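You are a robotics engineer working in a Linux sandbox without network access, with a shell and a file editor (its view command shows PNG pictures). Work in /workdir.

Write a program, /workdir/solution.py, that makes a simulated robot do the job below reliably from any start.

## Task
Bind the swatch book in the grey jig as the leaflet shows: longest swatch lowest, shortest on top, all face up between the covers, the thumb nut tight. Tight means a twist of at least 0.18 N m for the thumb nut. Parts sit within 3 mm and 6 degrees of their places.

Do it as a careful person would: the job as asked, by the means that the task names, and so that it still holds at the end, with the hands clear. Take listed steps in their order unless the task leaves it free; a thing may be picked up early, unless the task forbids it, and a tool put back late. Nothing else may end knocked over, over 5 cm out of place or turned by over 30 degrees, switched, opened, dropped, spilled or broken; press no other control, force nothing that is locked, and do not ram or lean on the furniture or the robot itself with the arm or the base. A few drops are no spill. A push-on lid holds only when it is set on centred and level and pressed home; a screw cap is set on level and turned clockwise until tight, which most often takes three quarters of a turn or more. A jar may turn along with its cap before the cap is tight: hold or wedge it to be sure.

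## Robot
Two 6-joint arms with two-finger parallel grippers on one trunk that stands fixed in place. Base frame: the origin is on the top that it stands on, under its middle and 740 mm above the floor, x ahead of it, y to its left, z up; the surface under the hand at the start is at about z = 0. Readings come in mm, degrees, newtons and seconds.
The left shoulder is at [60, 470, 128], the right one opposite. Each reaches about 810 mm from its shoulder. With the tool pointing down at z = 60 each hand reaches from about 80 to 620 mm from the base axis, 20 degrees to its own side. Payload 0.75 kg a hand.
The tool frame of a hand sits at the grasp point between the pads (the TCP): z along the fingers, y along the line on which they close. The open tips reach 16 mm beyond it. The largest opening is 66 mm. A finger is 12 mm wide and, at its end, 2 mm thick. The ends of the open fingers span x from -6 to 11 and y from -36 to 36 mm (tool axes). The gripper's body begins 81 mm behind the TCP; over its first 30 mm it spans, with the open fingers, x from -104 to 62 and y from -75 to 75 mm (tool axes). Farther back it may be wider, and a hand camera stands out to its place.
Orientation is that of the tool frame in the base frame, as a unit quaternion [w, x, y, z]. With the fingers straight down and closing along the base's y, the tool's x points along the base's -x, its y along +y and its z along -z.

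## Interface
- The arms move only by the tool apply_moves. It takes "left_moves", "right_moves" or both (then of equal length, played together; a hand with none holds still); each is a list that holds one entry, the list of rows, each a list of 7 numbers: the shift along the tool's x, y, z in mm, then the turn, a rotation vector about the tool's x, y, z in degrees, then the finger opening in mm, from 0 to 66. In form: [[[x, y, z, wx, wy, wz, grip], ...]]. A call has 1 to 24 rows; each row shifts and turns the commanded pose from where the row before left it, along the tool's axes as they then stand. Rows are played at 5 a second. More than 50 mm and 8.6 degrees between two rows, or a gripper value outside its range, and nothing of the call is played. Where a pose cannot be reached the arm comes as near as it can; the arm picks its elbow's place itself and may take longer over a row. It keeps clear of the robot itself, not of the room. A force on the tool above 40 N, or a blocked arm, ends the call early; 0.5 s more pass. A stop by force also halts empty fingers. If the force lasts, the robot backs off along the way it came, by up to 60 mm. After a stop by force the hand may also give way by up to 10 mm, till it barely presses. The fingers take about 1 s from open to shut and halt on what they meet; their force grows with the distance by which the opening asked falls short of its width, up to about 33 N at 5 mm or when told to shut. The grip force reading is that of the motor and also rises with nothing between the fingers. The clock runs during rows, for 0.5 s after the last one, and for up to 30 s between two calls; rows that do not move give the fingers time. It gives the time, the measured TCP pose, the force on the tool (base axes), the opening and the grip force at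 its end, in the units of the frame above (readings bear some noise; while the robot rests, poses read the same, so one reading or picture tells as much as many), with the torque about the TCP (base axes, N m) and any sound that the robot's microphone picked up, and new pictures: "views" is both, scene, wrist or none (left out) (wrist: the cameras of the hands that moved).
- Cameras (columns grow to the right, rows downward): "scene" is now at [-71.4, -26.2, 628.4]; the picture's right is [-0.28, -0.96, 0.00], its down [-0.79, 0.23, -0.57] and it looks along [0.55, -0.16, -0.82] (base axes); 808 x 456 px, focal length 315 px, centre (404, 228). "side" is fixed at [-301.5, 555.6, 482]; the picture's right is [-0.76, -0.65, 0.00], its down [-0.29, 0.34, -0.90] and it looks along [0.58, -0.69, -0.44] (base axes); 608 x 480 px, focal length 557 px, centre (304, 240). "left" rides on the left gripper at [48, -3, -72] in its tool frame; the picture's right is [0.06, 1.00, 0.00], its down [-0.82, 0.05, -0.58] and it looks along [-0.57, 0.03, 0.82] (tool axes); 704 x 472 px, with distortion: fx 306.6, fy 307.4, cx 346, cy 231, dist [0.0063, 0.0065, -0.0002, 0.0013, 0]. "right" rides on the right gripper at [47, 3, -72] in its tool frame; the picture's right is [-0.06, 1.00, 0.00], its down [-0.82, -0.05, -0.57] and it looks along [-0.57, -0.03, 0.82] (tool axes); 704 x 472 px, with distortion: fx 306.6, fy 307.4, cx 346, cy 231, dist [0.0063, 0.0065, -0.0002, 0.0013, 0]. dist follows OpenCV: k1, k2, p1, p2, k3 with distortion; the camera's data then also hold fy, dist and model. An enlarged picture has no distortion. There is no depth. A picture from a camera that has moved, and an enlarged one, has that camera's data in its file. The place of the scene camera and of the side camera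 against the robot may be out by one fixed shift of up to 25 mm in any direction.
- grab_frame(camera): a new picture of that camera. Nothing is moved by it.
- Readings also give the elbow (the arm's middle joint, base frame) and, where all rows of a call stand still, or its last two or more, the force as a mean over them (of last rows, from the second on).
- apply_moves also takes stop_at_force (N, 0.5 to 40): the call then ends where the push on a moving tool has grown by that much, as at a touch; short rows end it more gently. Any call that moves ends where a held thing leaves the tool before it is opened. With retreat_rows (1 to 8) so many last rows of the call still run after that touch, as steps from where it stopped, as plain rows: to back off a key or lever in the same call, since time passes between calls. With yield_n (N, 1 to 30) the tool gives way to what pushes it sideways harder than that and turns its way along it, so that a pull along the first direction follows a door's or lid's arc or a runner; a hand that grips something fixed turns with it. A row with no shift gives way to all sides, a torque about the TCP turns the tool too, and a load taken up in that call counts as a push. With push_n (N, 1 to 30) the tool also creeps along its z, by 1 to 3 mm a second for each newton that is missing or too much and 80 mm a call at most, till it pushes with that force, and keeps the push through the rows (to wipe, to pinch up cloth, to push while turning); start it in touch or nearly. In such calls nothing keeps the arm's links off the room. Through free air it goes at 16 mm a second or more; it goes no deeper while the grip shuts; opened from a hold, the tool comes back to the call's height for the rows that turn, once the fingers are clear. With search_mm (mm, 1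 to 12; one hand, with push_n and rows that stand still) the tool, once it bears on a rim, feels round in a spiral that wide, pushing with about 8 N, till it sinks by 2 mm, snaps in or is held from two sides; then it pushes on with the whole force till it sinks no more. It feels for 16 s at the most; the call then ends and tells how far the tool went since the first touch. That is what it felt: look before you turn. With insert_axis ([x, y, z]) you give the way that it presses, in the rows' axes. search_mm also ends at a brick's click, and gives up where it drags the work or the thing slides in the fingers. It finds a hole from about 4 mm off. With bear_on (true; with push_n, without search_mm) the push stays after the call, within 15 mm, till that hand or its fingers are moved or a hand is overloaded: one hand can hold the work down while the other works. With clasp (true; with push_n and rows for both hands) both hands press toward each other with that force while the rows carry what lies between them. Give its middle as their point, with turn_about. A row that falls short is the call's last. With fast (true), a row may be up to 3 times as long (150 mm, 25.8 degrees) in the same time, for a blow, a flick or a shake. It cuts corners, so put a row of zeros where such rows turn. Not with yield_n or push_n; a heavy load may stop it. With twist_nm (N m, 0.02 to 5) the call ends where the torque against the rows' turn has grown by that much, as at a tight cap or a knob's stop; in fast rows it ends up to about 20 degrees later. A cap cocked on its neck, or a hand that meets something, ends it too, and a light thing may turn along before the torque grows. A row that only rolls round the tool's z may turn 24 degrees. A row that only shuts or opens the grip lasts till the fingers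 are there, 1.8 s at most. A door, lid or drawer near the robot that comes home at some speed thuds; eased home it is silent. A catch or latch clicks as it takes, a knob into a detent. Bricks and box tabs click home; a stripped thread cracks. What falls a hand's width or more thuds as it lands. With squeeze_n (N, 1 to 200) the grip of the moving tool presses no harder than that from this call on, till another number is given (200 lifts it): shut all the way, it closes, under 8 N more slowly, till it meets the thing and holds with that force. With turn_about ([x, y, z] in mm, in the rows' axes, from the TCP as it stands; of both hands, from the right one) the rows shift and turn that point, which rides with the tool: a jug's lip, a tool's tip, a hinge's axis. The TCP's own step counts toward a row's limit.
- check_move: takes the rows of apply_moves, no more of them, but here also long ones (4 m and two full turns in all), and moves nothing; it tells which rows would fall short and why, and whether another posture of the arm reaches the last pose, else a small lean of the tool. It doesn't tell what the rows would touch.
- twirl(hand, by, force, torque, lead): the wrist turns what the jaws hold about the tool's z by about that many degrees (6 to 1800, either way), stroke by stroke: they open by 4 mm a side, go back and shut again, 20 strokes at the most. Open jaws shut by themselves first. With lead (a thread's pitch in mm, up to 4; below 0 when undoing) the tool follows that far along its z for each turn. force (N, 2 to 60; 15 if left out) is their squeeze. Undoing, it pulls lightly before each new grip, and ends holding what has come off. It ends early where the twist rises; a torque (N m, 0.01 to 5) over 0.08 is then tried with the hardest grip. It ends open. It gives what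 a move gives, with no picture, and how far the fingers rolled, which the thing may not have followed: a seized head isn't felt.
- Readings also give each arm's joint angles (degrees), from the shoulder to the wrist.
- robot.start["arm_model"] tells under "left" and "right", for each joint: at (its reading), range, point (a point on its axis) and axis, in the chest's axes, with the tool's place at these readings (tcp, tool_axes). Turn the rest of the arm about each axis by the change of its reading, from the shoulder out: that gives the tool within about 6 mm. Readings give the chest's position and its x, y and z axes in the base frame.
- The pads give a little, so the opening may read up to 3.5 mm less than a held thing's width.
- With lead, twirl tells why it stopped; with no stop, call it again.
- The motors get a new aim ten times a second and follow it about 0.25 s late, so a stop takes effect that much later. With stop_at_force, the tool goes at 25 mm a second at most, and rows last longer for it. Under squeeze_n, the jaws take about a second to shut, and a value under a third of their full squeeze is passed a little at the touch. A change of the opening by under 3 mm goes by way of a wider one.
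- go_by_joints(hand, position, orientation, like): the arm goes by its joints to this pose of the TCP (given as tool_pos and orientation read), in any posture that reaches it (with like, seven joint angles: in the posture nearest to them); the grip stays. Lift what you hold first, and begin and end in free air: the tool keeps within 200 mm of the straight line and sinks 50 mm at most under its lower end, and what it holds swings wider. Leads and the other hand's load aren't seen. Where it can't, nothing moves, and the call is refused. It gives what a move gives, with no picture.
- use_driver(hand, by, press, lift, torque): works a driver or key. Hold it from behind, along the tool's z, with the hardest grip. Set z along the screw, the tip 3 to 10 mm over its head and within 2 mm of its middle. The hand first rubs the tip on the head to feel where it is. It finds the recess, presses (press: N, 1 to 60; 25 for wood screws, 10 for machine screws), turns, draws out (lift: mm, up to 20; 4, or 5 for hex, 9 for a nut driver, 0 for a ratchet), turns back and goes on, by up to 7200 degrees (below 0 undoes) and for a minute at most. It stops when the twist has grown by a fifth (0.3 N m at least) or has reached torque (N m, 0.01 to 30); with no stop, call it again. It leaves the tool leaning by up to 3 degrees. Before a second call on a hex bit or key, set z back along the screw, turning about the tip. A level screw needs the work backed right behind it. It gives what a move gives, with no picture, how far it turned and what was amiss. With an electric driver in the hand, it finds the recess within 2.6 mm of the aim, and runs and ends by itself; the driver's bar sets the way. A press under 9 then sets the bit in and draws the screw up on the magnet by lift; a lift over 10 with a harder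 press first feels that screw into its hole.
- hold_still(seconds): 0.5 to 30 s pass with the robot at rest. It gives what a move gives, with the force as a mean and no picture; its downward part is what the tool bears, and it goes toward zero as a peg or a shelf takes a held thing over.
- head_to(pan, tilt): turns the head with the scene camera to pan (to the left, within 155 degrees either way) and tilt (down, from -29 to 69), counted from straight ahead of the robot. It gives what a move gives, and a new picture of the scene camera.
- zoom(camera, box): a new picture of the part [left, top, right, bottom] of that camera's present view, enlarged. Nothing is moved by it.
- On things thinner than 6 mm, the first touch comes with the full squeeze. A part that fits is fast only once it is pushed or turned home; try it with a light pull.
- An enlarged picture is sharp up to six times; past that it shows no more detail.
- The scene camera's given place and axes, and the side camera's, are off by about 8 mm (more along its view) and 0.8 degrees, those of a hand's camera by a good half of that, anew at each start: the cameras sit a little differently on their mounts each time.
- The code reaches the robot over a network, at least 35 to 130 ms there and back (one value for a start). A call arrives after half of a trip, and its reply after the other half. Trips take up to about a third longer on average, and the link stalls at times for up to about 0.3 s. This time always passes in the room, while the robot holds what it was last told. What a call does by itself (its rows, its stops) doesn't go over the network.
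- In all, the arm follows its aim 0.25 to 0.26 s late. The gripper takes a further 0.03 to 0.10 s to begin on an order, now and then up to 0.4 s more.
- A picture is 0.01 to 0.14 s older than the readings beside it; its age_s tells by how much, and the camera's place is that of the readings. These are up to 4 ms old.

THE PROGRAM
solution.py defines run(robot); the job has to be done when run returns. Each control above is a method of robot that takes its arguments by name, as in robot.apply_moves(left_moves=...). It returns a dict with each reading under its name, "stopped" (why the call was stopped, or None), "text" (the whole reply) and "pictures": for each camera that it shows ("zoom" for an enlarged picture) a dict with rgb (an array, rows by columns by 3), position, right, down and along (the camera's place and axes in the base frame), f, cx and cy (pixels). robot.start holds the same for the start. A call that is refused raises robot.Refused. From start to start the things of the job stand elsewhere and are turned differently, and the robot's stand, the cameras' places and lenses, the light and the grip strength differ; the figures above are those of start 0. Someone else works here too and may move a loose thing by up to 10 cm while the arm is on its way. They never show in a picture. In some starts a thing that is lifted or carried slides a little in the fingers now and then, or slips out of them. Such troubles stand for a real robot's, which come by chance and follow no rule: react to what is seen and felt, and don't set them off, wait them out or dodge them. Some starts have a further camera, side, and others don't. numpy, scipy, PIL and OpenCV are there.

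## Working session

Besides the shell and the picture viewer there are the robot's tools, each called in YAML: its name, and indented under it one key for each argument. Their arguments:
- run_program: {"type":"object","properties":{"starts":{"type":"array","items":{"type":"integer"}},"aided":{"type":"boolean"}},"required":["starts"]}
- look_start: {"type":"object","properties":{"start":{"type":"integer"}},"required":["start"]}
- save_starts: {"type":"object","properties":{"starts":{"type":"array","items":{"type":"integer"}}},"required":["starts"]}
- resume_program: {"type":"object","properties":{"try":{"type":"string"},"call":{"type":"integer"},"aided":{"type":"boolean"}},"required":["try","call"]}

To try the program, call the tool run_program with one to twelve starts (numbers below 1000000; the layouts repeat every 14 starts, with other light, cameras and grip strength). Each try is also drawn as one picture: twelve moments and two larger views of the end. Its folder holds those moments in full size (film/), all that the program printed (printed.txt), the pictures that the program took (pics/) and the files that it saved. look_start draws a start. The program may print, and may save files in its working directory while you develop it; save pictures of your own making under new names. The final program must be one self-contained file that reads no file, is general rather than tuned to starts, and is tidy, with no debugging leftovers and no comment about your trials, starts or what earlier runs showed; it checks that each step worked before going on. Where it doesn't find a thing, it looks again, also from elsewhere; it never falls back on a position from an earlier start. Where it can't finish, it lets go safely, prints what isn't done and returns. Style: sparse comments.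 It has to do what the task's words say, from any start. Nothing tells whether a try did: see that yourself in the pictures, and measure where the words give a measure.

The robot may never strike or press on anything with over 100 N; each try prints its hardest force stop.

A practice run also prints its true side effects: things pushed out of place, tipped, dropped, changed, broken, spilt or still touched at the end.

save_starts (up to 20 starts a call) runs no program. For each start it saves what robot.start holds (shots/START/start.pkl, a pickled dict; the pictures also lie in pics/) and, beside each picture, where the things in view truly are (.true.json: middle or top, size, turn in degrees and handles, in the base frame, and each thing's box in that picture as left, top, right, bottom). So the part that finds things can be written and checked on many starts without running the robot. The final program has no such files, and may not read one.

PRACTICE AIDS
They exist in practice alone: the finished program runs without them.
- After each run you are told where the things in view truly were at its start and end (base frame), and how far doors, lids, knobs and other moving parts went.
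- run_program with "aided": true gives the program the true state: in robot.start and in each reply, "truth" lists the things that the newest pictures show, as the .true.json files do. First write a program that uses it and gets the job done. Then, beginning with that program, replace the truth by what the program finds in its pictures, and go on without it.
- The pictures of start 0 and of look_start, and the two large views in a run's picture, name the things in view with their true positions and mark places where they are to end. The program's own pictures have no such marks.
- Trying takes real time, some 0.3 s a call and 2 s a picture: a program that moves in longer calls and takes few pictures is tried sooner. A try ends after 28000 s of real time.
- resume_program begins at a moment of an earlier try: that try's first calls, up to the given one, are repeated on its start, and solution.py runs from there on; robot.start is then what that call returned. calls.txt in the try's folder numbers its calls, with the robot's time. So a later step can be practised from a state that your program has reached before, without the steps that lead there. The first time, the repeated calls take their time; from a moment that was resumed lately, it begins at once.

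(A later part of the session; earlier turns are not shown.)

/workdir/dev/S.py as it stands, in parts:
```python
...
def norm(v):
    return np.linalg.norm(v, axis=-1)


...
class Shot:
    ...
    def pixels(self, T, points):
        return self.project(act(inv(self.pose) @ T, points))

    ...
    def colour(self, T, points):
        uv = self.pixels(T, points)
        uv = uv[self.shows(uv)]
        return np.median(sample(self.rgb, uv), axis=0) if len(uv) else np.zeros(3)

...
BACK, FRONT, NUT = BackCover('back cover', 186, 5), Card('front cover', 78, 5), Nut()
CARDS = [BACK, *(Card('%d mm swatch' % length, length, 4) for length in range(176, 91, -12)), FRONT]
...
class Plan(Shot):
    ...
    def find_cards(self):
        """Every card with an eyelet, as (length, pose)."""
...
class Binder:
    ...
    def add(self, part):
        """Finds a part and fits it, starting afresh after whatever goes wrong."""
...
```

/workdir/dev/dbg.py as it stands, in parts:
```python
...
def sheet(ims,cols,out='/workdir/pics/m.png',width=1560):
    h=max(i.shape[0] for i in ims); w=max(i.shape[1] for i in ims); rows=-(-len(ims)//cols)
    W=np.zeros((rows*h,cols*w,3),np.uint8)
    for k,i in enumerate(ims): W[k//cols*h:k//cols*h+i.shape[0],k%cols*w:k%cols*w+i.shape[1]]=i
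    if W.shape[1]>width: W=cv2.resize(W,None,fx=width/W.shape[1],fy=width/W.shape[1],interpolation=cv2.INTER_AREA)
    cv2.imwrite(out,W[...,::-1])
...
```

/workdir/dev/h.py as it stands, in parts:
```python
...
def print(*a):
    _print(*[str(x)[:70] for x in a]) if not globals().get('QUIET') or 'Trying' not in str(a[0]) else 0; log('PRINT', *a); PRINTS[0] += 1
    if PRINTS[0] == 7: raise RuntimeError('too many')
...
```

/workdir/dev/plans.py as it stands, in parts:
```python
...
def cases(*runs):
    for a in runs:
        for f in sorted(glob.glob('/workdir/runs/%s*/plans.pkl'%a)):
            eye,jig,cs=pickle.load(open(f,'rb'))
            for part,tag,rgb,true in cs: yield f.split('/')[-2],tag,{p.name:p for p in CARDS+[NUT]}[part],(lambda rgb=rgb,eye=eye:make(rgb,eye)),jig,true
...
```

```bash
cd /workdir/dev && cat plans.py drop.py h.py dbg.py ed.py rep.py after.py; ls; ls ../runs | tail -40
```

```text
from dbg import *
import re
def make(rgb,eye):
    p=Plan.__new__(Plan); p.level=RAIL_TOP
    Shot.__init__(p,{'rgb':rgb,'position':eye,'f':eye[2]-RAIL_TOP,'right':[0,-1,0],'down':[-1,0,0],'along':[0,0,-1],'cx':660-eye[1]+.5,'cy':660-eye[0]+.5})
    p.clear&=cv2.erode((rgb.max(2)>3).astype(np.uint8),np.ones((3,3)))|cv2.morphologyEx((rgb.max(2)>3).astype(np.uint8),cv2.MORPH_CLOSE,np.ones((41,41)))
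    p.table=np.median(p.rgb[p.clear>0],axis=0); p.tint=cv2.GaussianBlur(p.rgb/p.table,(0,0),1); return p
def build(d):
    r=Rec(d.split('/')[-1]); i=max((i for i,f in enumerate(r.fits) if 'find_jig' in f[0]),key=lambda i:Fit(r.shot(i),r.fits[i][6],jig_shape,[0]*6).support())
    sh=r.shot(i); pose=r.fits[i][6]; eye=sh.pose[:3,3]-[0,0,pose[2,3]]; jig=shift(*pose[:2,3],0,yaw_of(pose))
    j=[i for i,f in enumerate(r.fits) if 'find_back' in f[0]][0]
    cases=[(BACK.name,'first',r.shot(j).rgb.clip(0,255).astype(np.uint8),None)]
    part=true=None; height=0; fresh=False
    for l in open(d+'/log.txt'):
        if l.startswith('add ['): part=l.split("'")[1]; height=[p.name for p in CARDS+[NUT]].index(part)
        if l.startswith('DROP'): fresh=2; dropped=part
        if l.startswith('   TRUE'): true=eval(l[8:])
        if l.startswith('   MAP') and fresh and dropped==part:
            fresh-=1; cases.append((part,l.split()[1],cv2.imread(d+'/plan%02d.jpg'%int(l.split()[1]))[...,::-1].copy(),true))
    pickle.dump((eye,jig,cases),open(d+'/plans.pkl','wb')); return len(cases)
def cases(*runs):
    for a in runs:
        for f in sorted(glob.glob('/workdir/runs/%s*/plans.pkl'%a)):
            eye,jig,cs=pickle.load(open(f,'rb'))
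            for part,tag,rgb,true in cs: yield f.split('/')[-2],tag,{p.name:p for p in CARDS+[NUT]}[part],(lambda rgb=rgb,eye=eye:make(rgb,eye)),jig,true
if __name__=='__main__':
    print([build(d) for a in sys.argv[1:] for d in sorted(glob.glob('/workdir/runs/%s_*'%a))])
QUIET = True
DROP = dict(left=None, done=set(), rng=None)
_seize2 = Hand.seize
def seize2(self, part, *a, **k):
    _seize2(self, part, *a, **k)
    if DROP['rng'] is None: DROP['rng'] = np.random.default_rng(int(abs(self.robot.start['left_tool_pos'][0] * 1000 + self.robot.start['right_tool_pos'][1] * 10)) + SEED)
    if part.name not in DROP['done'] and WHICH(part):
        DROP['done'].add(part.name); DROP['left'] = int(DROP['rng'].integers(*ROWS))
Hand.seize = seize2
_play2 = Arm.play
def play2(self, rows, **o):
    if DROP['left'] is None or getattr(self, 'part', None) is None or o or self.grip > 1: return _play2(self, rows, **o)
    if DROP['left'] >= len(rows):
        DROP['left'] -= len(rows); return _play2(self, rows)
    k, DROP['left'] = DROP['left'], None
    rows = [list(r) for r in rows]
    for r in rows[k:]: r[6] = 66
    rest = rows[k + 3:]
    _play2(self, rows[:k + 3] + [[0] * 6 + [66]] * 2 + [[0] * 6 + [0]] * 5)
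    T = self.chain(self.aim)[0]
    for r in rest[::-1]: T = T @ inv(twist(r[:6]))
    self.aim = self.solve(T, self.q)
    self.reply = dict(self.reply, stopped='fake slip')
    DROP['last'] = dict(zip([p.name for p in CARDS + [NUT]], ['back cover'] + [c + ' swatch' for c in 'grey blue green yellow orange pink purple white'.split()] + ['front cover', 'thumb nut']))[self.part.name]
    log('DROP', self.part.name, 'in', caller(), 'at', untwist(inv(self.jig) @ self.pose @ self.held), 'call', CALLS[0])
    return False
Arm.play = play2
_survey2 = Binder.survey
def survey2(self):
    _survey2(self)
    cv2.imwrite('plan%02d.jpg' % self.surveys, self.plan.rgb.clip(0, 255).astype(np.uint8)[..., ::-1])
    if DROP.get('last'): log('   TRUE', [(t['name'], t['centre'], t['yaw'], t['tilt']) for t in TRUTH if t['name'] == DROP['last']])
    log('   MAP %d' % self.surveys, ' '.join('%.0f@%.0f,%.0f,%.0f' % (l, p[0, 3], p[1, 3], yaw_of(p)) for l, p in self.cards))
Binder.survey = survey2
SEED, ROWS, WHICH = 0, (3, 30), lambda part: True
import re, pickle, sys, time, traceback
np.set_printoptions(precision=1, suppress=True, linewidth=200)
LOG, SHOTS, FITS, JOINTS, STATES = [], [], [], [], {}
def log(*a): LOG.append(' '.join(str(x) for x in a))
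_print = print
PRINTS = [0]
def print(*a):
    _print(*[str(x)[:70] for x in a]) if not globals().get('QUIET') or 'Trying' not in str(a[0]) else 0; log('PRINT', *a); PRINTS[0] += 1
    if PRINTS[0] == 7: raise RuntimeError('too many')
def caller():
    f, names = sys._getframe(2), []
    while f and len(names) < 2:
        if f.f_code.co_name not in ('locate', 'find', 'sink', 'bring_down', 'see', '<listcomp>', 'wrapped', '<genexpr>'): names.append(f.f_code.co_name)
        f = f.f_back
    return '/'.join(names[::-1])
_fit = Fit.__init__
BINDER = []
def fit_init(self, shot, guess, shape, spread, start=None):
    _fit(self, shot, guess, shape, spread, start)
    if not hasattr(shot, 'index'):
        shot.index = len(SHOTS)
        SHOTS.append(cv2.imencode('.png', shot.rgb.clip(0, 255).astype(np.uint8), [cv2.IMWRITE_PNG_COMPRESSION, 1])[1])
    what = getattr(getattr(shape, '__self__', None), 'name', shape.__name__)
    meta = dict(pose=shot.pose.copy(), f=shot.f, centre=shot.centre, dist=shot.dist, clear=np.packbits(shot.clear), size=shot.clear.shape)
    FITS.append((caller(), what, shot.index, meta, guess, spread, self.pose))
    if 'find_' not in caller() and what != '<lambda>': log('  #%d' % (len(FITS) - 1), caller(), what, untwist(self.pose), 'd', untwist(inv(guess) @ self.pose), 'sup', [round(float(self.support(p)), 2) for p in np.unique(self.outline.parts)])
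Fit.__init__ = fit_init
CALLS, TRUTH = [0], []
class Counting:
    def __init__(self, robot): self._r = robot
    def __getattr__(self, name):
        v = getattr(self._r, name)
        if not callable(v) or name == 'Refused': return v
        def wrapped(**k):
            CALLS[0] += 1
            if CALLS[0] > 2200: raise RuntimeError('too long')
            r = v(**k)
            if 'push_n' in k or 'stop_at_force' in k: log('  FEEL', [l for l in r['text'].split('\n') if not re.match(r'(left|right|chest|head|t:)', l)])
            if k.get('twist_nm'): log('  TWIST', k['twist_nm'], [r[n + '_moment'] for n in ('left', 'right') if n + '_moves' in k])
            if name == 'head_to' and r.get('truth'): TRUTH[:] = r['truth']
            if r.get('stopped'): log('  STOPPED', name, r['stopped'])
            if name == 'check_move':
                if 'every row' not in r['text']: log('  CHECK', r['text'][:150])
            elif name not in ('apply_moves', 'grab_frame', 'zoom', 'head_to'): log('  ', name, k, r['text'][-300:].replace('\n', ' | '))
            elif 'sound' in r['text'] or 'heard' in r['text']: log('  SOUND', [l for l in r['text'].split('\n') if 'sound' in l or 'heard' in l])
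            return r
        return wrapped
_move = Arm.move
def move(self, *targets, **k):
    q0, aim0, sag0 = self.q.copy(), self.aim.copy(), self.sag.copy()
    ok = _move(self, *targets, **k)
    JOINTS.append((self.name, caller(), self.part is not None, q0, aim0, sag0, self.joints_for(targets[-1], margin=-9), self.aim.copy(), self.q.copy(), self.reply['t'], self.reply[self.name + '_wrist_force']))
    if k.get('step', 35) < 20 or not ok:
        extra = ''
        if self.part is not None: extra = 'part %s' % untwist(inv(self.jig) @ self.pose @ self.held)
        log('    mv', caller(), 'miss', (self.pose[:3, 3] - targets[-1][:3, 3]), 'F', self.reply[self.name + '_wrist_force'], 'w', self.width, extra)
    return ok
Arm.move = move
_sink = Arm.sink
def sink(self, target, point=(0, 0, 0), **k):
    steps, play = [], self.play
    def rec(rows, **o):
        r = play(rows, **o); steps.append(act(self.pose, point) - act(target, point)); return r
    self.play = rec
    steps.append(act(self.pose, point) - act(target, point))
    try: ok = _sink(self, target, point, **k)
    finally: del self.play
    log('    sink', caller(), ok, ' '.join('%.1f,%.1f,%.1f' % tuple(e) for e in steps), 'rot', untwist(self.pose @ inv(target))[3:], 'F', self.reply[self.name + '_wrist_force'], 'elbow %.0f' % self.q[2])
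    return ok
Arm.sink = sink
def traced(cls, name):
    inner = getattr(cls, name)
    def wrapped(self, *a, **k):
        log('%s %s call %d t %.0f' % (name, [getattr(x, 'name', '') for x in (self, *a) if hasattr(x, 'name')], CALLS[0], max(h.reply['t'] for h in BINDER[0].hands)))
        if name == 'add': PRINTS[0] = 0
        if name in ('add', 'screw', 'finish', 'square_up'):
            STATES[CALLS[0]] = pickle.dumps(({n: v for n, v in vars(self).items() if n not in ('robot', 'hands', 'plan', 'fitter')},
                                             [{n: getattr(v, 'name', v) if n == 'part' else v for n, v in vars(h).items() if n not in ('robot', 'reply', 'lens')} for h in self.hands]))
        try: r = inner(self, *a, **k)
        except Trouble as t:
            log('TROUBLE in', name, t); raise
        if name == 'inspect' and r is not None: log('   IN JIG', untwist(r), 'want z', self.height + a[1].thickness, 'post', self.post)
        if name == 'see_book': log('   BOOK x %.1f post' % r[0][0, 3], r[-1][:2, 3], 'yaws', np.array([yaw_of(p) for p in r]), 'mid', np.array([(p @ c.middle)[1, 3] for p, c in zip(r, CARDS)]))
        if name == 'take_hold': log('   NUT', untwist(inv(a[0].jig) @ r)[:3], 'in tool', (inv(a[0].pose) @ r)[:3, 3], 'w', a[0].width, 'ff', a[0].reply[a[0].name + '_finger_force'])
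        if name == 'sight': log('   POST', self.post, 'jig', untwist(a[0].jig))
        if name == 'put_in': log('   PUT', untwist(inv(a[0].jig) @ a[0].pose @ a[0].held), 'post', self.post)
        if name == 'set_aside': log('   SPOT', untwist(r))
        if name == 'way_for': log('   way', r[0][0].name, r[0][1:], r[1])
        return r
    setattr(cls, name, wrapped)
for n in ('survey', 'add', 'way_for', 'set_aside', 'sight', 'put_in', 'hover', 'lower', 'inspect', 'screw', 'recover', 'finish', 'square_up', 'pinch', 'see_book', 'take_hold'):
    if hasattr(Binder, n): traced(Binder, n)
traced(Hand, 'seize')
_init = Binder.__init__
def init(self, robot): _init(self, robot); BINDER[:] = [self]
Binder.__init__ = init
_run = run
def run(robot):
    t0 = time.time()
    try: (globals().get('experiment') or _run)(Counting(robot))
    except Exception:
        log(traceback.format_exc()); print(traceback.format_exc()[-200:])
    finally:
        log('END real %.0f calls %d' % (time.time() - t0, CALLS[0]))
        open('log.txt', 'w').write('\n'.join(LOG)); pickle.dump((SHOTS, FITS), open('rec.pkl', 'wb')); pickle.dump((JOINTS, STATES), open('more.pkl', 'wb'))

def restore(robot, blob):
    mine, hands = pickle.loads(blob)
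    for v in hands:
        v['lean'], v['jig_lean'] = square(v['lean']), square(v['jig_lean']); v['jig'] = frame(square(v['jig'][:3, :3]), v['jig'][:3, 3])
    b = Binder.__new__(Binder); vars(b).update(mine); b.robot, b.plan, b.hands, b.fitter = robot, None, [], None
    for v in hands:
        h = Hand.__new__(Hand); vars(h).update(v); h.robot = robot; h.reply = {'t': 0}; h.lens = Shot(dict(rgb=np.zeros((472, 704, 3)), f=306.6, cx=346, cy=231, right=[1, 0, 0], down=[0, 1, 0], along=[0, 0, 1], position=[0, 0, 0]))
        h.part = {p.name: p for p in CARDS + [NUT]}.get(h.part); b.hands.append(h)
    BINDER[:] = [b]
    return b
import sys,pickle,json,glob,os,time; sys.path.insert(0,'/workdir/dev')
from S import *
np.set_printoptions(precision=2,suppress=True,linewidth=200)
def tool_of(r,n):
    w,x,y,z=r[n+'_orientation']; return frame(Rotation.from_quat([x,y,z,w]).as_matrix(),r[n+'_tool_pos'])
def overlay(fits,sc=1,crop=None,label=''):
    fits=fits if isinstance(fits,(list,tuple)) else [fits]
    sh=fits[0].shot; im=sh.rgb.copy(); im[sh.clear==0]=im[sh.clear==0]*.7+[0,0,50]
    im=cv2.resize(im.clip(0,255).astype(np.uint8),None,fx=sc,fy=sc,interpolation=cv2.INTER_CUBIC)
    for f in fits:
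        for u,h in zip(sh.pixels(f.pose,f.outline.points),f.hits):
            if np.abs(u).max()<4000: cv2.circle(im,tuple(int(round(((x+.5)*sc-.5)*16)) for x in u),16,(0,255,0) if h else (255,0,0),-1,cv2.LINE_AA,4)
    if crop: im=im[int(crop[1]*sc):int(crop[3]*sc),int(crop[0]*sc):int(crop[2]*sc)].copy()
    cv2.putText(im,label,(4,16),0,.55,(255,0,255),2)
    return im
def sheet(ims,cols,out='/workdir/pics/m.png',width=1560):
    h=max(i.shape[0] for i in ims); w=max(i.shape[1] for i in ims); rows=-(-len(ims)//cols)
    W=np.zeros((rows*h,cols*w,3),np.uint8)
    for k,i in enumerate(ims): W[k//cols*h:k//cols*h+i.shape[0],k%cols*w:k%cols*w+i.shape[1]]=i
    if W.shape[1]>width: W=cv2.resize(W,None,fx=width/W.shape[1],fy=width/W.shape[1],interpolation=cv2.INTER_AREA)
    cv2.imwrite(out,W[...,::-1])
def starts(): return sorted(map(int,os.listdir('/workdir/shots')))
def start(s): return pickle.load(open(f'/workdir/shots/{s}/start.pkl','rb'))
def truth(s):
    T={}
    for f in glob.glob(f'/workdir/shots/{s}/pics/*.true.json'):
        j=json.load(open(f)); j=j if isinstance(j,list) else j.get('things',j)
        for t in j: T.setdefault(t['name'],t)
    return T
def recs(run):
    out=[]
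    for tag,rgb,v,poses in pickle.load(open(f'/workdir/runs/{run}/rec.pkl','rb')):
        sh=Shot.__new__(Shot); vars(sh).update(v); sh.foreign=None; sh.rgb=rgb.astype(np.float32); out.append((tag,sh,poses))
    return out
def raw(sh,label='',crop=None,sc=1):
    im=sh.rgb.astype(np.uint8)
    if crop: im=im[crop[1]:crop[3],crop[0]:crop[2]]
    im=cv2.resize(im,None,fx=sc,fy=sc,interpolation=cv2.INTER_CUBIC).copy(); cv2.putText(im,label,(4,16),0,.55,(255,0,255),2); return im

def rundir(run): return sorted(glob.glob(f'/workdir/runs/{run}*'))[0] if not os.path.isdir(f'/workdir/runs/{run}') else f'/workdir/runs/{run}'
class Rec:
    def __init__(self,run): self.shots,self.fits=pickle.load(open(rundir(run)+'/rec.pkl','rb'))
    def shot(self,i):
        tag,what,k,m,guess,spread,pose=self.fits[i]
        sh=Shot.__new__(Shot); sh.rgb=cv2.imdecode(self.shots[k],1).astype(np.float32); vars(sh).update(m); sh.foreign=None; sh.clear=np.unpackbits(m['clear'])[:m['size'][0]*m['size'][1]].reshape(m['size']); return sh
    def shape(self,i):
        w=self.fits[i][1]
        return {p.name:p.shape for p in CARDS+[NUT]}.get(w) or globals().get(w) or finger_shape(66)
    def show(self,i,sc=1,crop=None):
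        tag,what,k,m,guess,spread,pose=self.fits[i]
        f=Fit(self.shot(i),pose,self.shape(i),[0]*6); return overlay(f,sc,crop,f'{i} {tag} {what}')
def edit(p,*pairs):
    s=open(p).read()
    for a,b in pairs:
        assert s.count(a)==1,(p,a,s.count(a))
        s=s.replace(a,b)
    open(p,'w').write(s)
import sys,glob,re
for f in sorted(glob.glob('/workdir/runs/%s*/log.txt'%sys.argv[1])):
    print('==',f.split('/')[-2]); out=''
    for l in open(f):
        l=l.rstrip()
        if l.startswith('DROP'):
            if out: print(out)
            m=re.match(r'DROP (.*) in (.*) at \[(.*)\]',l); v=[float(x) for x in m[3].split()]; out='%s @%.0f,%.0f,%.0f'%(m[1][:5],*v[:3])
        elif l.startswith('   TRUE') and 'T(' not in out:
            m=re.search(r"\[([-\d., ]+)\], ([-\d.]+), ([-\d.]+)",l); out+=' T(%s y%s t%s)'%(m[1].replace('.0','').replace(' ',''),m[2].replace('.0',''),m[3]) if m else ' T(unseen)'
        elif l.startswith('PRINT') and 'fake slip' not in l:
            out+=' |'+re.sub(r'PRINT |Trying again: |the |\d+ mm swatch |back cover |front cover |thumb nut ','',l)[:34]
        elif l.startswith('END'): print(out,l)
import sys,glob
f=glob.glob('/workdir/runs/%s/log.txt'%sys.argv[1])[0]
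L=open(f).read().split('\n'); idx=[i for i,l in enumerate(L) if l.startswith('DROP') or 'left the tool' in l and 'STOPPED' in l]
i=idx[int(sys.argv[2])]; n=0
for l in L[i:]:
    if any(k in l for k in ('see_jig','see_post','POST','TROUBLE','recover [','survey [','way_for [','sight [')) and '-v' not in sys.argv: continue
    print(l[:210]); n+=1
    if n>=int(sys.argv[3]): break
S.py
after.py
ba0.py
base0.py
build.py
dbg.py
drop.py
e1.py
e10.py
e11.py
e12.py
e13.py
e14.py
e15.py
e16.py
e2.py
e3.py
e4.py
e5.py
e6.py
e7.py
e8.py
e9.py
ed.py
fing.py
h.py
kin0.py
mk.py
mont.py
plans.py
rep.py
src
src_028
src_029
src_032
src_037
t1.py
t10.py
t11.py
t12.py
t13.py
t14.py
t15.py
t16.py
t17.py
t18.py
t19.py
t2.py
t20.py
t21.py
t22.py
t23.py
t24.py
t25.py
t26.py
t27.py
t28.py
t29.py
t3.py
t30.py
t31.py
t32.py
t33.py
t34.py
t35.py
t36.py
t37.py
t38.py
t39.py
t4.py
t40.py
t41.py
t5.py
t6.py
t7.py
t8.py
t9.py
v.py
vis0.py
z.py
036_start4
037_start14
037_start15
037_start16
037_start19
037_start20
037_start21
037_start22
037_start23
037_start24
037_start25
037_start26
037_start27
038_start102
038_start113
038_start124
038_start135
038_start146
038_start157
038_start168
038_start179
038_start190
038_start201
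038_start212
038_start223
039_start0
039_start1
039_start12
039_start13
039_start146
039_start3
039_start4
039_start5
039_start6
039_start7
039_start8
039_start9
jigfits.pkl
jigs.pkl
jigviews.pkl
```

```bash
cd /workdir/dev && cat > t42.py <<'E'
from plans import *
ims=[]
seen=set()
for run,tag,part,mk,jig,true in cases('037','038','039'):
    if tag=='first' or not true or (run,part.name) in seen: continue
    seen.add((run,part.name))
    p=mk(); c=np.array(true[0][1]); uv=p.pixels(np.eye(4),c[None])[0].astype(int)
    pad=cv2.copyMakeBorder(p.rgb.astype(np.uint8),150,150,150,150,0)
    im=pad[uv[1]+20:uv[1]+280,uv[0]+20:uv[0]+280].copy()
    cv2.putText(im,'%d %s %s'%(len(ims),run[9:],true[0][0][:6]),(2,14),0,.5,(255,0,255),1); cv2.putText(im,'z%d t%d'%(c[2],true[0][3]),(2,30),0,.5,(255,0,255),1)
    ims.append(im)
print(len(ims)); sheet(ims,7,width=1820)
E
python3 t42.py
```

```text
43
```

View /workdir/pics/m.png

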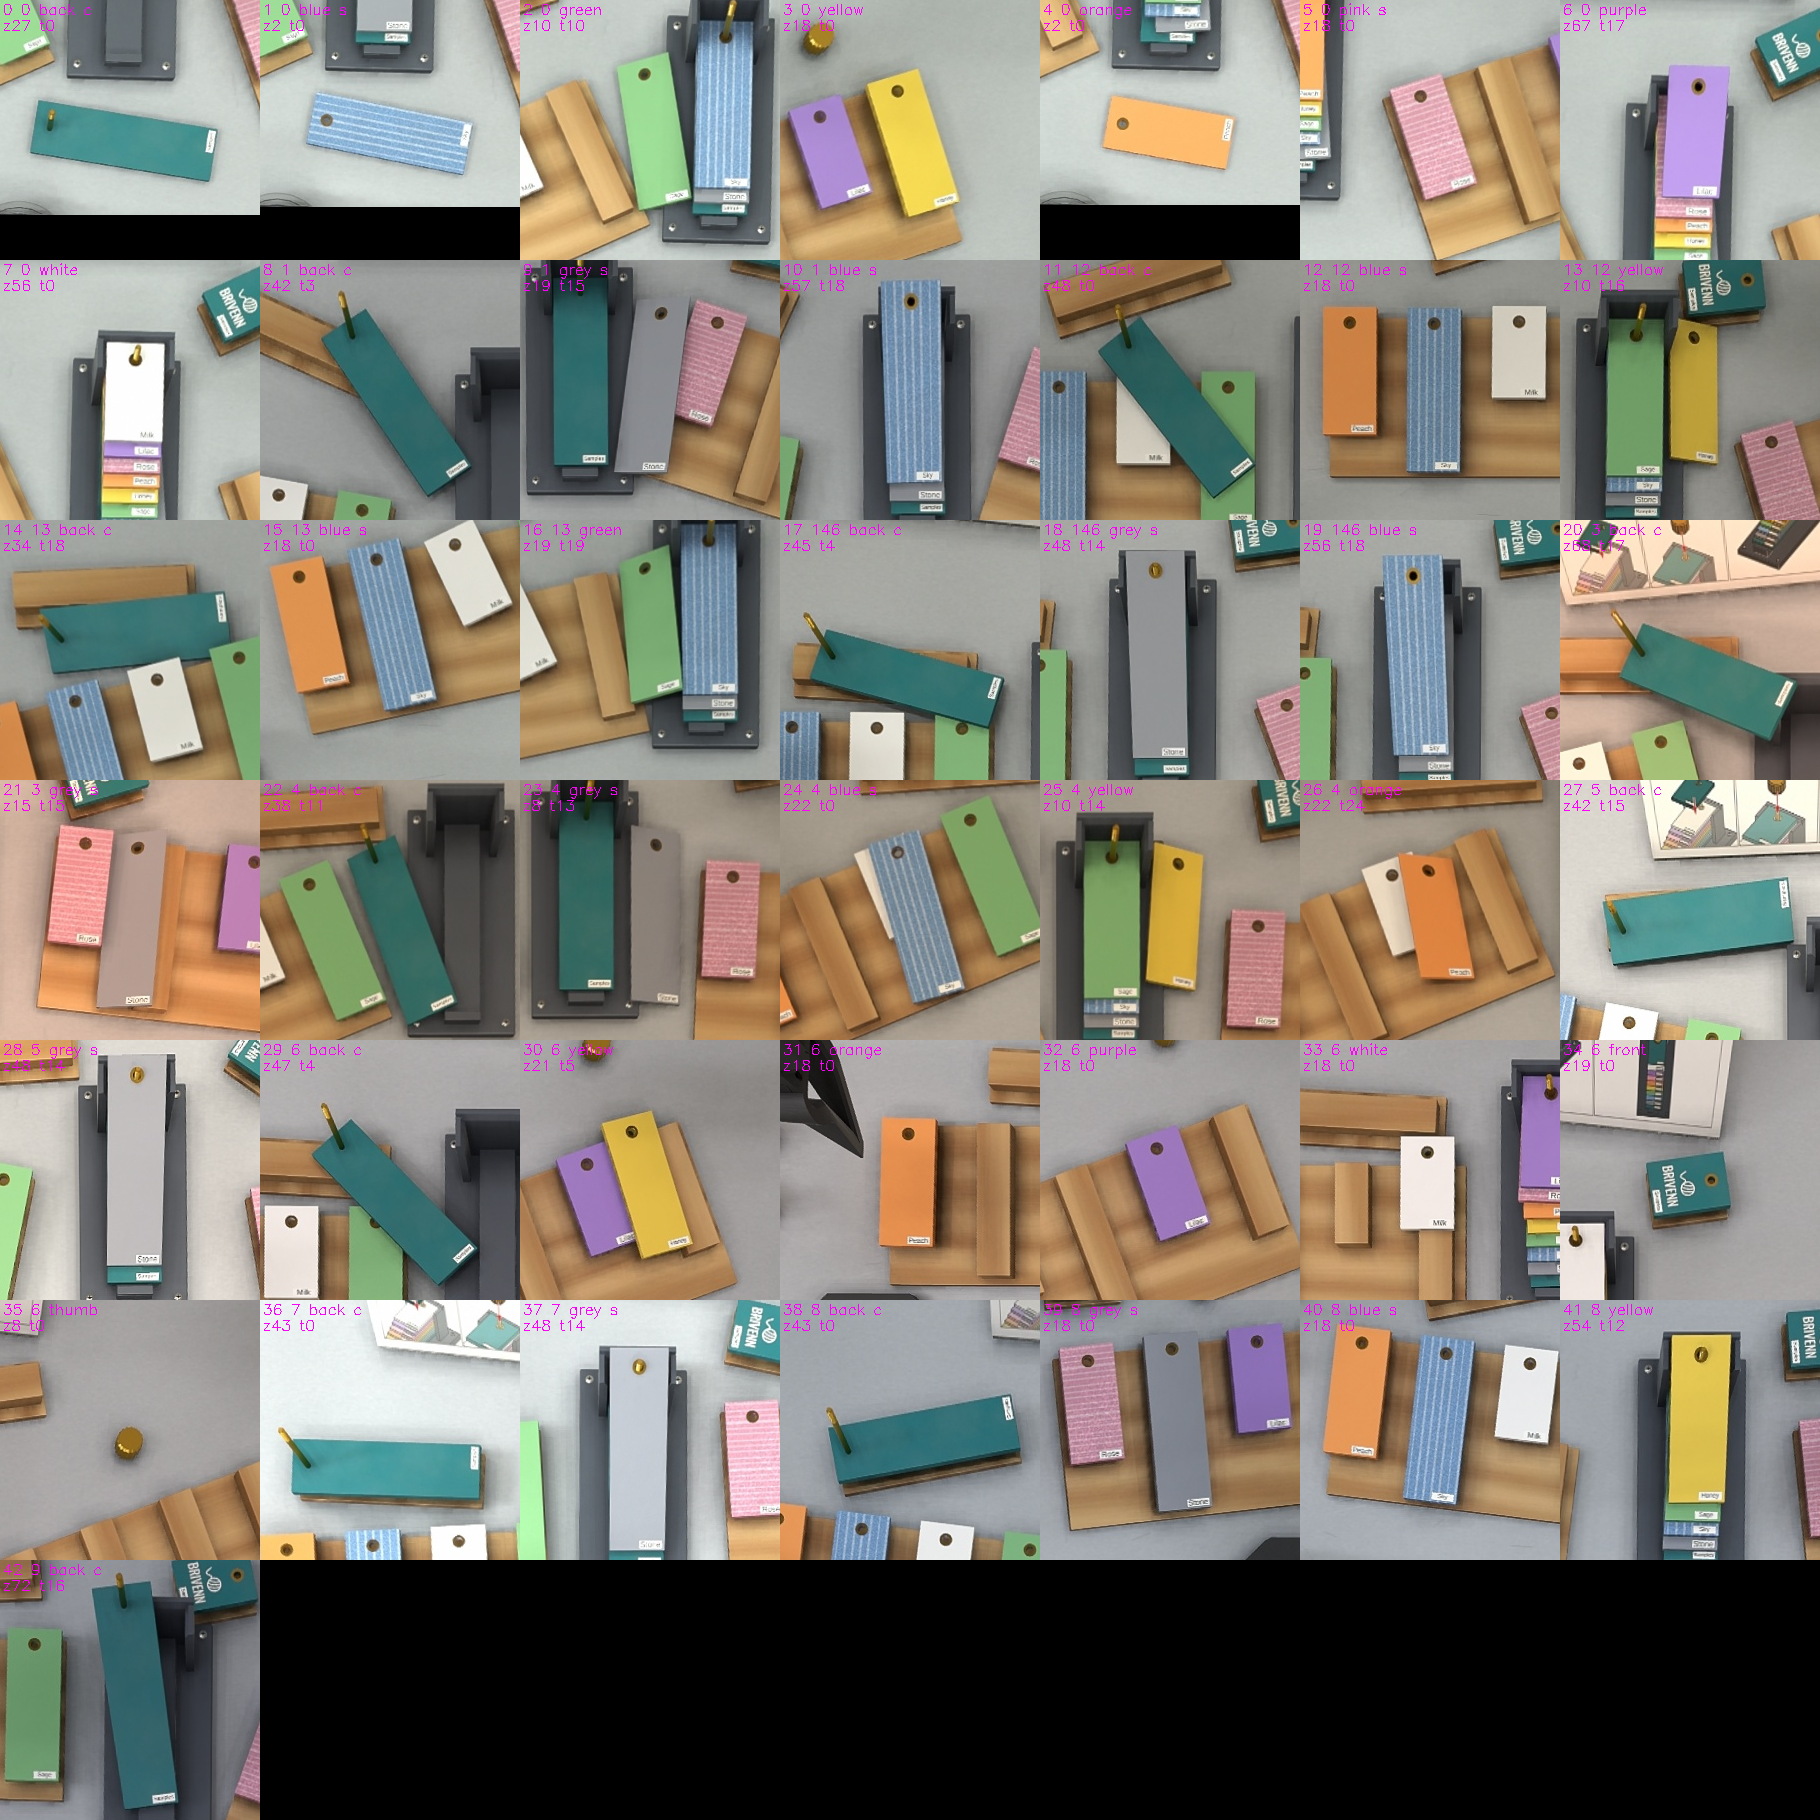

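```bash
cd /workdir/dev && cat > t43.py <<'E'
from plans import *
known={}
k=0;seen=set()
for run,tag,part,mk,jig,true in cases('039'):
    if tag=='first':
        p=mk(); cs=sorted(p.find_cards(),key=lambda c:-c[0])
        known[run]={}
        for c in CARDS[1:]:
            l,pose=min(cs,key=lambda x:abs(x[0]-c.length)); known[run][c.name]=p.colour(pose,c.face)/p.table
        print(run,[int(l) for l,_ in cs]); 
        if run.endswith('t0') or run.endswith('t3'): print(known[run])
        continue
    if not true or part in (BACK,NUT) or (run,part.name) in seen: continue
    seen.add((run,part.name))
    p=mk(); c=np.array(true[0][1]); uv=p.pixels(np.eye(4),c[None])[0]
    out=[]
    for l,pose in p.find_cards():
        col=p.colour(pose,FRONT.face)/p.table
        d={n:norm(np.log(col/v)@np.float32([[0.2, 1, 0], [0.2, -1, 1], [0.2, 0, -1]])) for n,v in known[run].items()}
        if min(d,key=d.get)==part.name: out.append('%d d%.2f next %.2f off %.0f'%(l,d[part.name],sorted(d.values())[1],norm(p.pixels(pose,part.middle[:3,3][None])[0]-uv)))
    print('  ',part.name,true[0][1:],out)
E
python3 t43.py
```

```text
039_start0 [177, 165, 153, 138, 129, 117, 105, 93, 79]
{'176 mm swatch': array([0.89, 0.91, 0.95], dtype=float32), '164 mm swatch': array([0.81, 1.  , 1.22], dtype=float32), '152 mm swatch': array([0.85, 1.17, 0.82], dtype=float32), '140 mm swatch': array([1.32, 1.15, 0.46], dtype=float32), '128 mm swatch': array([1.36, 1.  , 0.61], dtype=float32), '116 mm swatch': array([1.28, 0.96, 1.06], dtype=float32), '104 mm swatch': array([0.95, 0.76, 1.18], dtype=float32), '92 mm swatch': array([1.36, 1.33, 1.38], dtype=float32), 'front cover': array([0.33, 0.7 , 0.72], dtype=float32)}
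   164 mm swatch ([122.0, -113.0, 2.0], -10.0, 0) ['150 d0.02 next 0.25 off 3']
   152 mm swatch ([293.0, -34.0, 10.0], -80.0, 10) ['147 d0.01 next 0.50 off 5']
   140 mm swatch ([319.0, -484.0, 18.0], -72.0, 0) ['139 d0.03 next 0.48 off 13']
   128 mm swatch ([120.0, -105.0, 2.0], -9.0, 0) ['124 d0.01 next 0.46 off 2']
   116 mm swatch ([245.0, -244.0, 18.0], -71.0, 0) ['117 d0.03 next 0.30 off 7']
   104 mm swatch ([341.0, -105.0, 67.0], -90.0, 17) ['124 d0.06 next 0.34 off 10']
   92 mm swatch ([345.0, -100.0, 56.0], -90.0, 0) ['96 d0.02 next 0.23 off 4']
039_start1 [175, 165, 153, 142, 126, 117, 106, 93, 67]
   176 mm swatch ([287.0, -73.0, 19.0], -98.0, 15) ['175 d0.01 next 0.26 off 6']
   164 mm swatch ([310.0, 4.0, 57.0], -89.0, 18) ['198 d0.01 next 0.27 off 23']
039_start12 [174, 165, 153, 142, 126, 117, 103, 93, 79]
   164 mm swatch ([268.0, 192.0, 18.0], -90.0, 0) ['165 d0.02 next 0.28 off 1']
   140 mm swatch ([339.0, -164.0, 10.0], -89.0, 16) []
039_start13 [178, 166, 154, 141, 127, 117, 106, 91, 67]
   164 mm swatch ([243.0, 222.0, 18.0], -77.0, 0) ['166 d0.01 next 0.27 off 26']
   152 mm swatch ([302.0, 7.0, 19.0], -83.0, 19) ['144 d0.03 next 0.54 off 22']
039_start146 [174, 165, 150, 127, 126, 117, 102, 90, 79]
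   176 mm swatch ([306.0, 50.0, 48.0], -89.0, 14) ['201 d0.02 next 0.26 off 15']
   164 mm swatch ([308.0, 54.0, 56.0], -89.0, 18) ['196 d0.01 next 0.26 off 18']
039_start3 [178, 165, 153, 142, 129, 117, 106, 91, 79]
{'176 mm swatch': array([0.93, 0.94, 0.98], dtype=float32), '164 mm swatch': array([0.81, 1.  , 1.23], dtype=float32), '152 mm swatch': array([0.85, 1.17, 0.82], dtype=float32), '140 mm swatch': array([1.3 , 1.19, 0.46], dtype=float32), '128 mm swatch': array([1.3 , 1.  , 0.59], dtype=float32), '116 mm swatch': array([1.27, 0.96, 1.06], dtype=float32), '104 mm swatch': array([0.96, 0.76, 1.19], dtype=float32), '92 mm swatch': array([1.3 , 1.49, 1.5 ], dtype=float32), 'front cover': array([0.34, 0.72, 0.73], dtype=float32)}
   176 mm swatch ([297.0, -201.0, 15.0], -95.0, 15) ['174 d0.01 next 0.26 off 9']
039_start4 [174, 165, 151, 139, 129, 117, 105, 91, 79]
   176 mm swatch ([287.0, -122.0, 8.0], -90.0, 13) ['165 d0.01 next 0.28 off 10']
   164 mm swatch ([239.0, 150.0, 22.0], -74.0, 0) ['166 d0.02 next 0.27 off 7']
   140 mm swatch ([336.0, -116.0, 10.0], -94.0, 14) ['135 d0.03 next 0.48 off 8']
   128 mm swatch ([257.0, 133.0, 22.0], -81.0, 24) ['118 d0.06 next 0.47 off 9']
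039_start5 [174, 165, 150, 139, 126, 117, 106, 91, 79]
   176 mm swatch ([306.0, -49.0, 48.0], -90.0, 14) ['193 d0.03 next 0.16 off 24']
039_start6 [174, 165, 153, 138, 126, 117, 105, 93, 79]
   140 mm swatch ([317.0, -295.0, 21.0], -73.0, 5) ['139 d0.02 next 0.46 off 14']
   128 mm swatch ([271.0, 423.0, 18.0], -91.0, 0) ['129 d0.06 next 0.44 off 12']
   104 mm swatch ([304.0, -246.0, 18.0], -70.0, 0) ['103 d0.03 next 0.38 off 12']
   92 mm swatch ([310.0, 176.0, 18.0], -90.0, 0) ['91 d0.03 next 0.28 off 13']
   front cover ([459.0, -59.0, 19.0], -172.0, 0) ['69 d0.00 next 0.66 off 14']
039_start7 [175, 166, 150, 136, 129, 115, 103, 91, 76]
   176 mm swatch ([256.0, -52.0, 48.0], -89.0, 14) ['198 d0.02 next 0.14 off 14']
039_start8 [178, 165, 153, 142, 127, 117, 105, 91, 67]
   176 mm swatch ([273.0, -326.0, 18.0], -84.0, 0) ['177 d0.01 next 0.27 off 11']
   164 mm swatch ([269.0, 220.0, 18.0], -97.0, 0) ['165 d0.01 next 0.27 off 13']
   140 mm swatch ([322.0, -99.0, 54.0], -89.0, 12) ['162 d0.07 next 0.46 off 24']
039_start9 [174, 165, 153, 141, 130, 117, 105, 91, 79]
```

```bash
cd /workdir/dev && python3 rep.py 039 | cut -c1-330
```

```text
== 039_start0
back  @-244,68,22 T(122,-105,27 y-8 t0) |this is not 176 mm swatch
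176 m @2,0,97 |does not go in
164 m @-245,44,66 T(122,-113,2 y-10 t0) |this is not 164 mm swatch
152 m @-3,12,100 T(293,-34,10 y-80 t10)
140 m @37,-289,96 T(319,-484,18 y-72 t0)
128 m @-248,39,22 T(120,-105,2 y-9 t0)
116 m @-86,-132,96 T(245,-244,18 y-71 t0)
104 m @3,1,95 T(341,-105,67 y-90 t17) |this is not 104 mm swatch |right hand cannot reach there
92 mm @1,-1,98 T(345,-100,56 y-90 t0) |does not lie square |does not lie square |does not lie square |does not lie square |does not lie square |^^^^^^^^^^^^^^^^^^^^^^^^^^ END real 2530 calls 1575
== 039_start1
back  @40,87,99 T(379,112,42 y-56 t3)
176 m @-4,-19,93 T(287,-73,19 y-98 t15)
164 m @1,-0,89 T(310,4,57 y-89 t18) |this is not 164 mm swatch |this is not 164 mm swatch |this is not 164 mm swatch |this is not 164 mm swatch |this is not 164 mm swatch |this is not 164 mm swatch |^^^^^^^^^^^^^^^^^^^^^^^^^^ END real 712 calls 256
== 039_start12
back  @-29,200,98 T(312,73,48 y-51 t0)
176 m @1,-0,87 |has slipped out
164 m @-42,295,96 T(268,192,18 y-90 t0)
152 m @-1,-2,69 |has slipped out
140 m @4,-12,94 T(339,-164,10 y-89 t16) |this is not 140 mm swatch |this is not 140 mm swatch |this is not 140 mm swatch |this is not 140 mm swatch |this is not 140 mm swatch |this is not 140 mm swatch |^^^^^^^^^^^^^^^^^^^^^^^^^^ END real 782 calls 337
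== 039_start13
back  @70,246,96 T(393,188,34 y6 t18) |fingers missed back cover |fingers missed back cover |fingers missed back cover |this is not 176 mm swatch
176 m @0,-0,83 |has slipped out
164 m @-70,287,93 T(243,222,18 y-77 t0)
152 m @-0,4,101 T(302,7,19 y-83 t19) |right hand cannot reach there |fingers missed 152 mm swatch |fingers missed 152 mm swatch |fingers missed 152 mm swatch |fingers missed 152 mm swatch |right hand cannot reach there |^^^^^^^^^^^^^^^^^^^^^^^^^^ END real 1073 calls 455
== 039_start146
back  @17,186,96 T(369,226,45 y-16 t4)
176 m @1,2,90 T(306,50,48 y-89 t14) |this is not 176 mm swatch |this is not 176 mm swatch |this is not 176 mm swatch
164 m @-1,-0,94 T(308,54,56 y-89 t18) |this is not 164 mm swatch |this is not 164 mm swatch |this is not 164 mm swatch |this is not 164 mm swatch |this is not 164 mm swatch |this is not 164 mm swatch |^^^^^^^^^^^^^^^^^^^^^^^^^^ END real 833 calls 330
== 039_start3
back  @63,131,100 T(406,107,68 y-29 t17)
176 m @-9,-110,92 T(297,-201,15 y-95 t15) |fingers missed 176 mm swatch |fingers missed 176 mm swatch |fingers missed 176 mm swatch |fingers missed 176 mm swatch |fingers missed 176 mm swatch |fingers missed 176 mm swatch |^^^^^^^^^^^^^^^^^^^^^^^^^^ END real 732 calls 269
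== 039_start4
back  @1,5,99 T(289,16,38 y-70 t11) |this is not 176 mm swatch
176 m @-3,-19,90 T(287,-122,8 y-90 t13)
164 m @-46,132,94 T(239,150,22 y-74 t0) |left hand cannot reach there
152 m @2,1,81 |has slipped out
140 m @-1,-6,90 T(336,-116,10 y-94 t14)
128 m @-43,115,94 T(257,133,22 y-81 t24) |is not where it was |this is not 128 mm swatch |is not where it was |this is not 128 mm swatch |is not where it was |this is not 128 mm swatch |^^^^^^^^^^^^^^^^^^^^^^^^^^ END real 1112 calls 497
== 039_start5
back  @65,178,95 T(425,92,42 y6 t15)
176 m @1,1,87 |has slipped out |is not in jig T(306,-49,48 y-90 t14) |this is not 176 mm swatch |this is not 176 mm swatch |this is not 176 mm swatch |does not lie square |does not lie square |^^^^^^^^^^^^^^^^^^^^^^^^^^ END real 891 calls 452
== 039_start6
back  @12,91,96 T(338,152,47 y-46 t4)
176 m @2,-0,80 |has slipped out
164 m @0,0,81 |has slipped out |is not where it was T(310,49,31 y-90 t0)
152 m @0,-2,87 |has slipped out
140 m @-3,-239,95 T(317,-295,21 y-73 t5)
128 m @-59,378,95 T(271,423,18 y-91 t0)
116 m @-0,-0,86 |has slipped out
104 m @-36,-284,94 T(304,-246,18 y-70 t0)
92 mm @-12,50,93 T(310,176,18 y-90 t0)
front @86,-130,98 T(459,-59,19 y-172 t0)
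thumb @-10,-191,101 T(406,-184,8 y-56 t0) |The swatch book is bound. END real 1690 calls 811
== 039_start7
back  @32,280,94 T(354,229,43 y-1 t0)
176 m @2,0,89 |has slipped out |is not in jig T(256,-52,48 y-89 t14) |this is not 176 mm swatch |this is not 176 mm swatch |this is not 176 mm swatch |this is not 176 mm swatch |this is not 176 mm swatch |^^^^^^^^^^^^^^^^^^^^^^^^^^ END real 613 calls 191
== 039_start8
back  @36,327,99 T(425,150,43 y11 t0)
176 m @-19,-128,93 T(273,-326,18 y-84 t0)
164 m @-43,315,96 T(269,220,18 y-97 t0)
152 m @-2,-1,92 |has slipped out |does not go in
140 m @-1,0,97 T(322,-99,54 y-89 t12) |this is not 140 mm swatch |this is not 140 mm swatch |this is not 140 mm swatch |this is not 140 mm swatch |this is not 140 mm swatch |this is not 140 mm swatch |^^^^^^^^^^^^^^^^^^^^^^^^^^ END real 1062 calls 558
== 039_start9
back  @2,2,98 T(304,66,72 y-82 t16) |is not where it was |left camera does not show jig |left camera does not show jig |is not to be seen |left camera does not show jig |is not to be seen |^^^^^^^^^^^^^^^^^^^^^^^^^^ END real 348 calls 105
```

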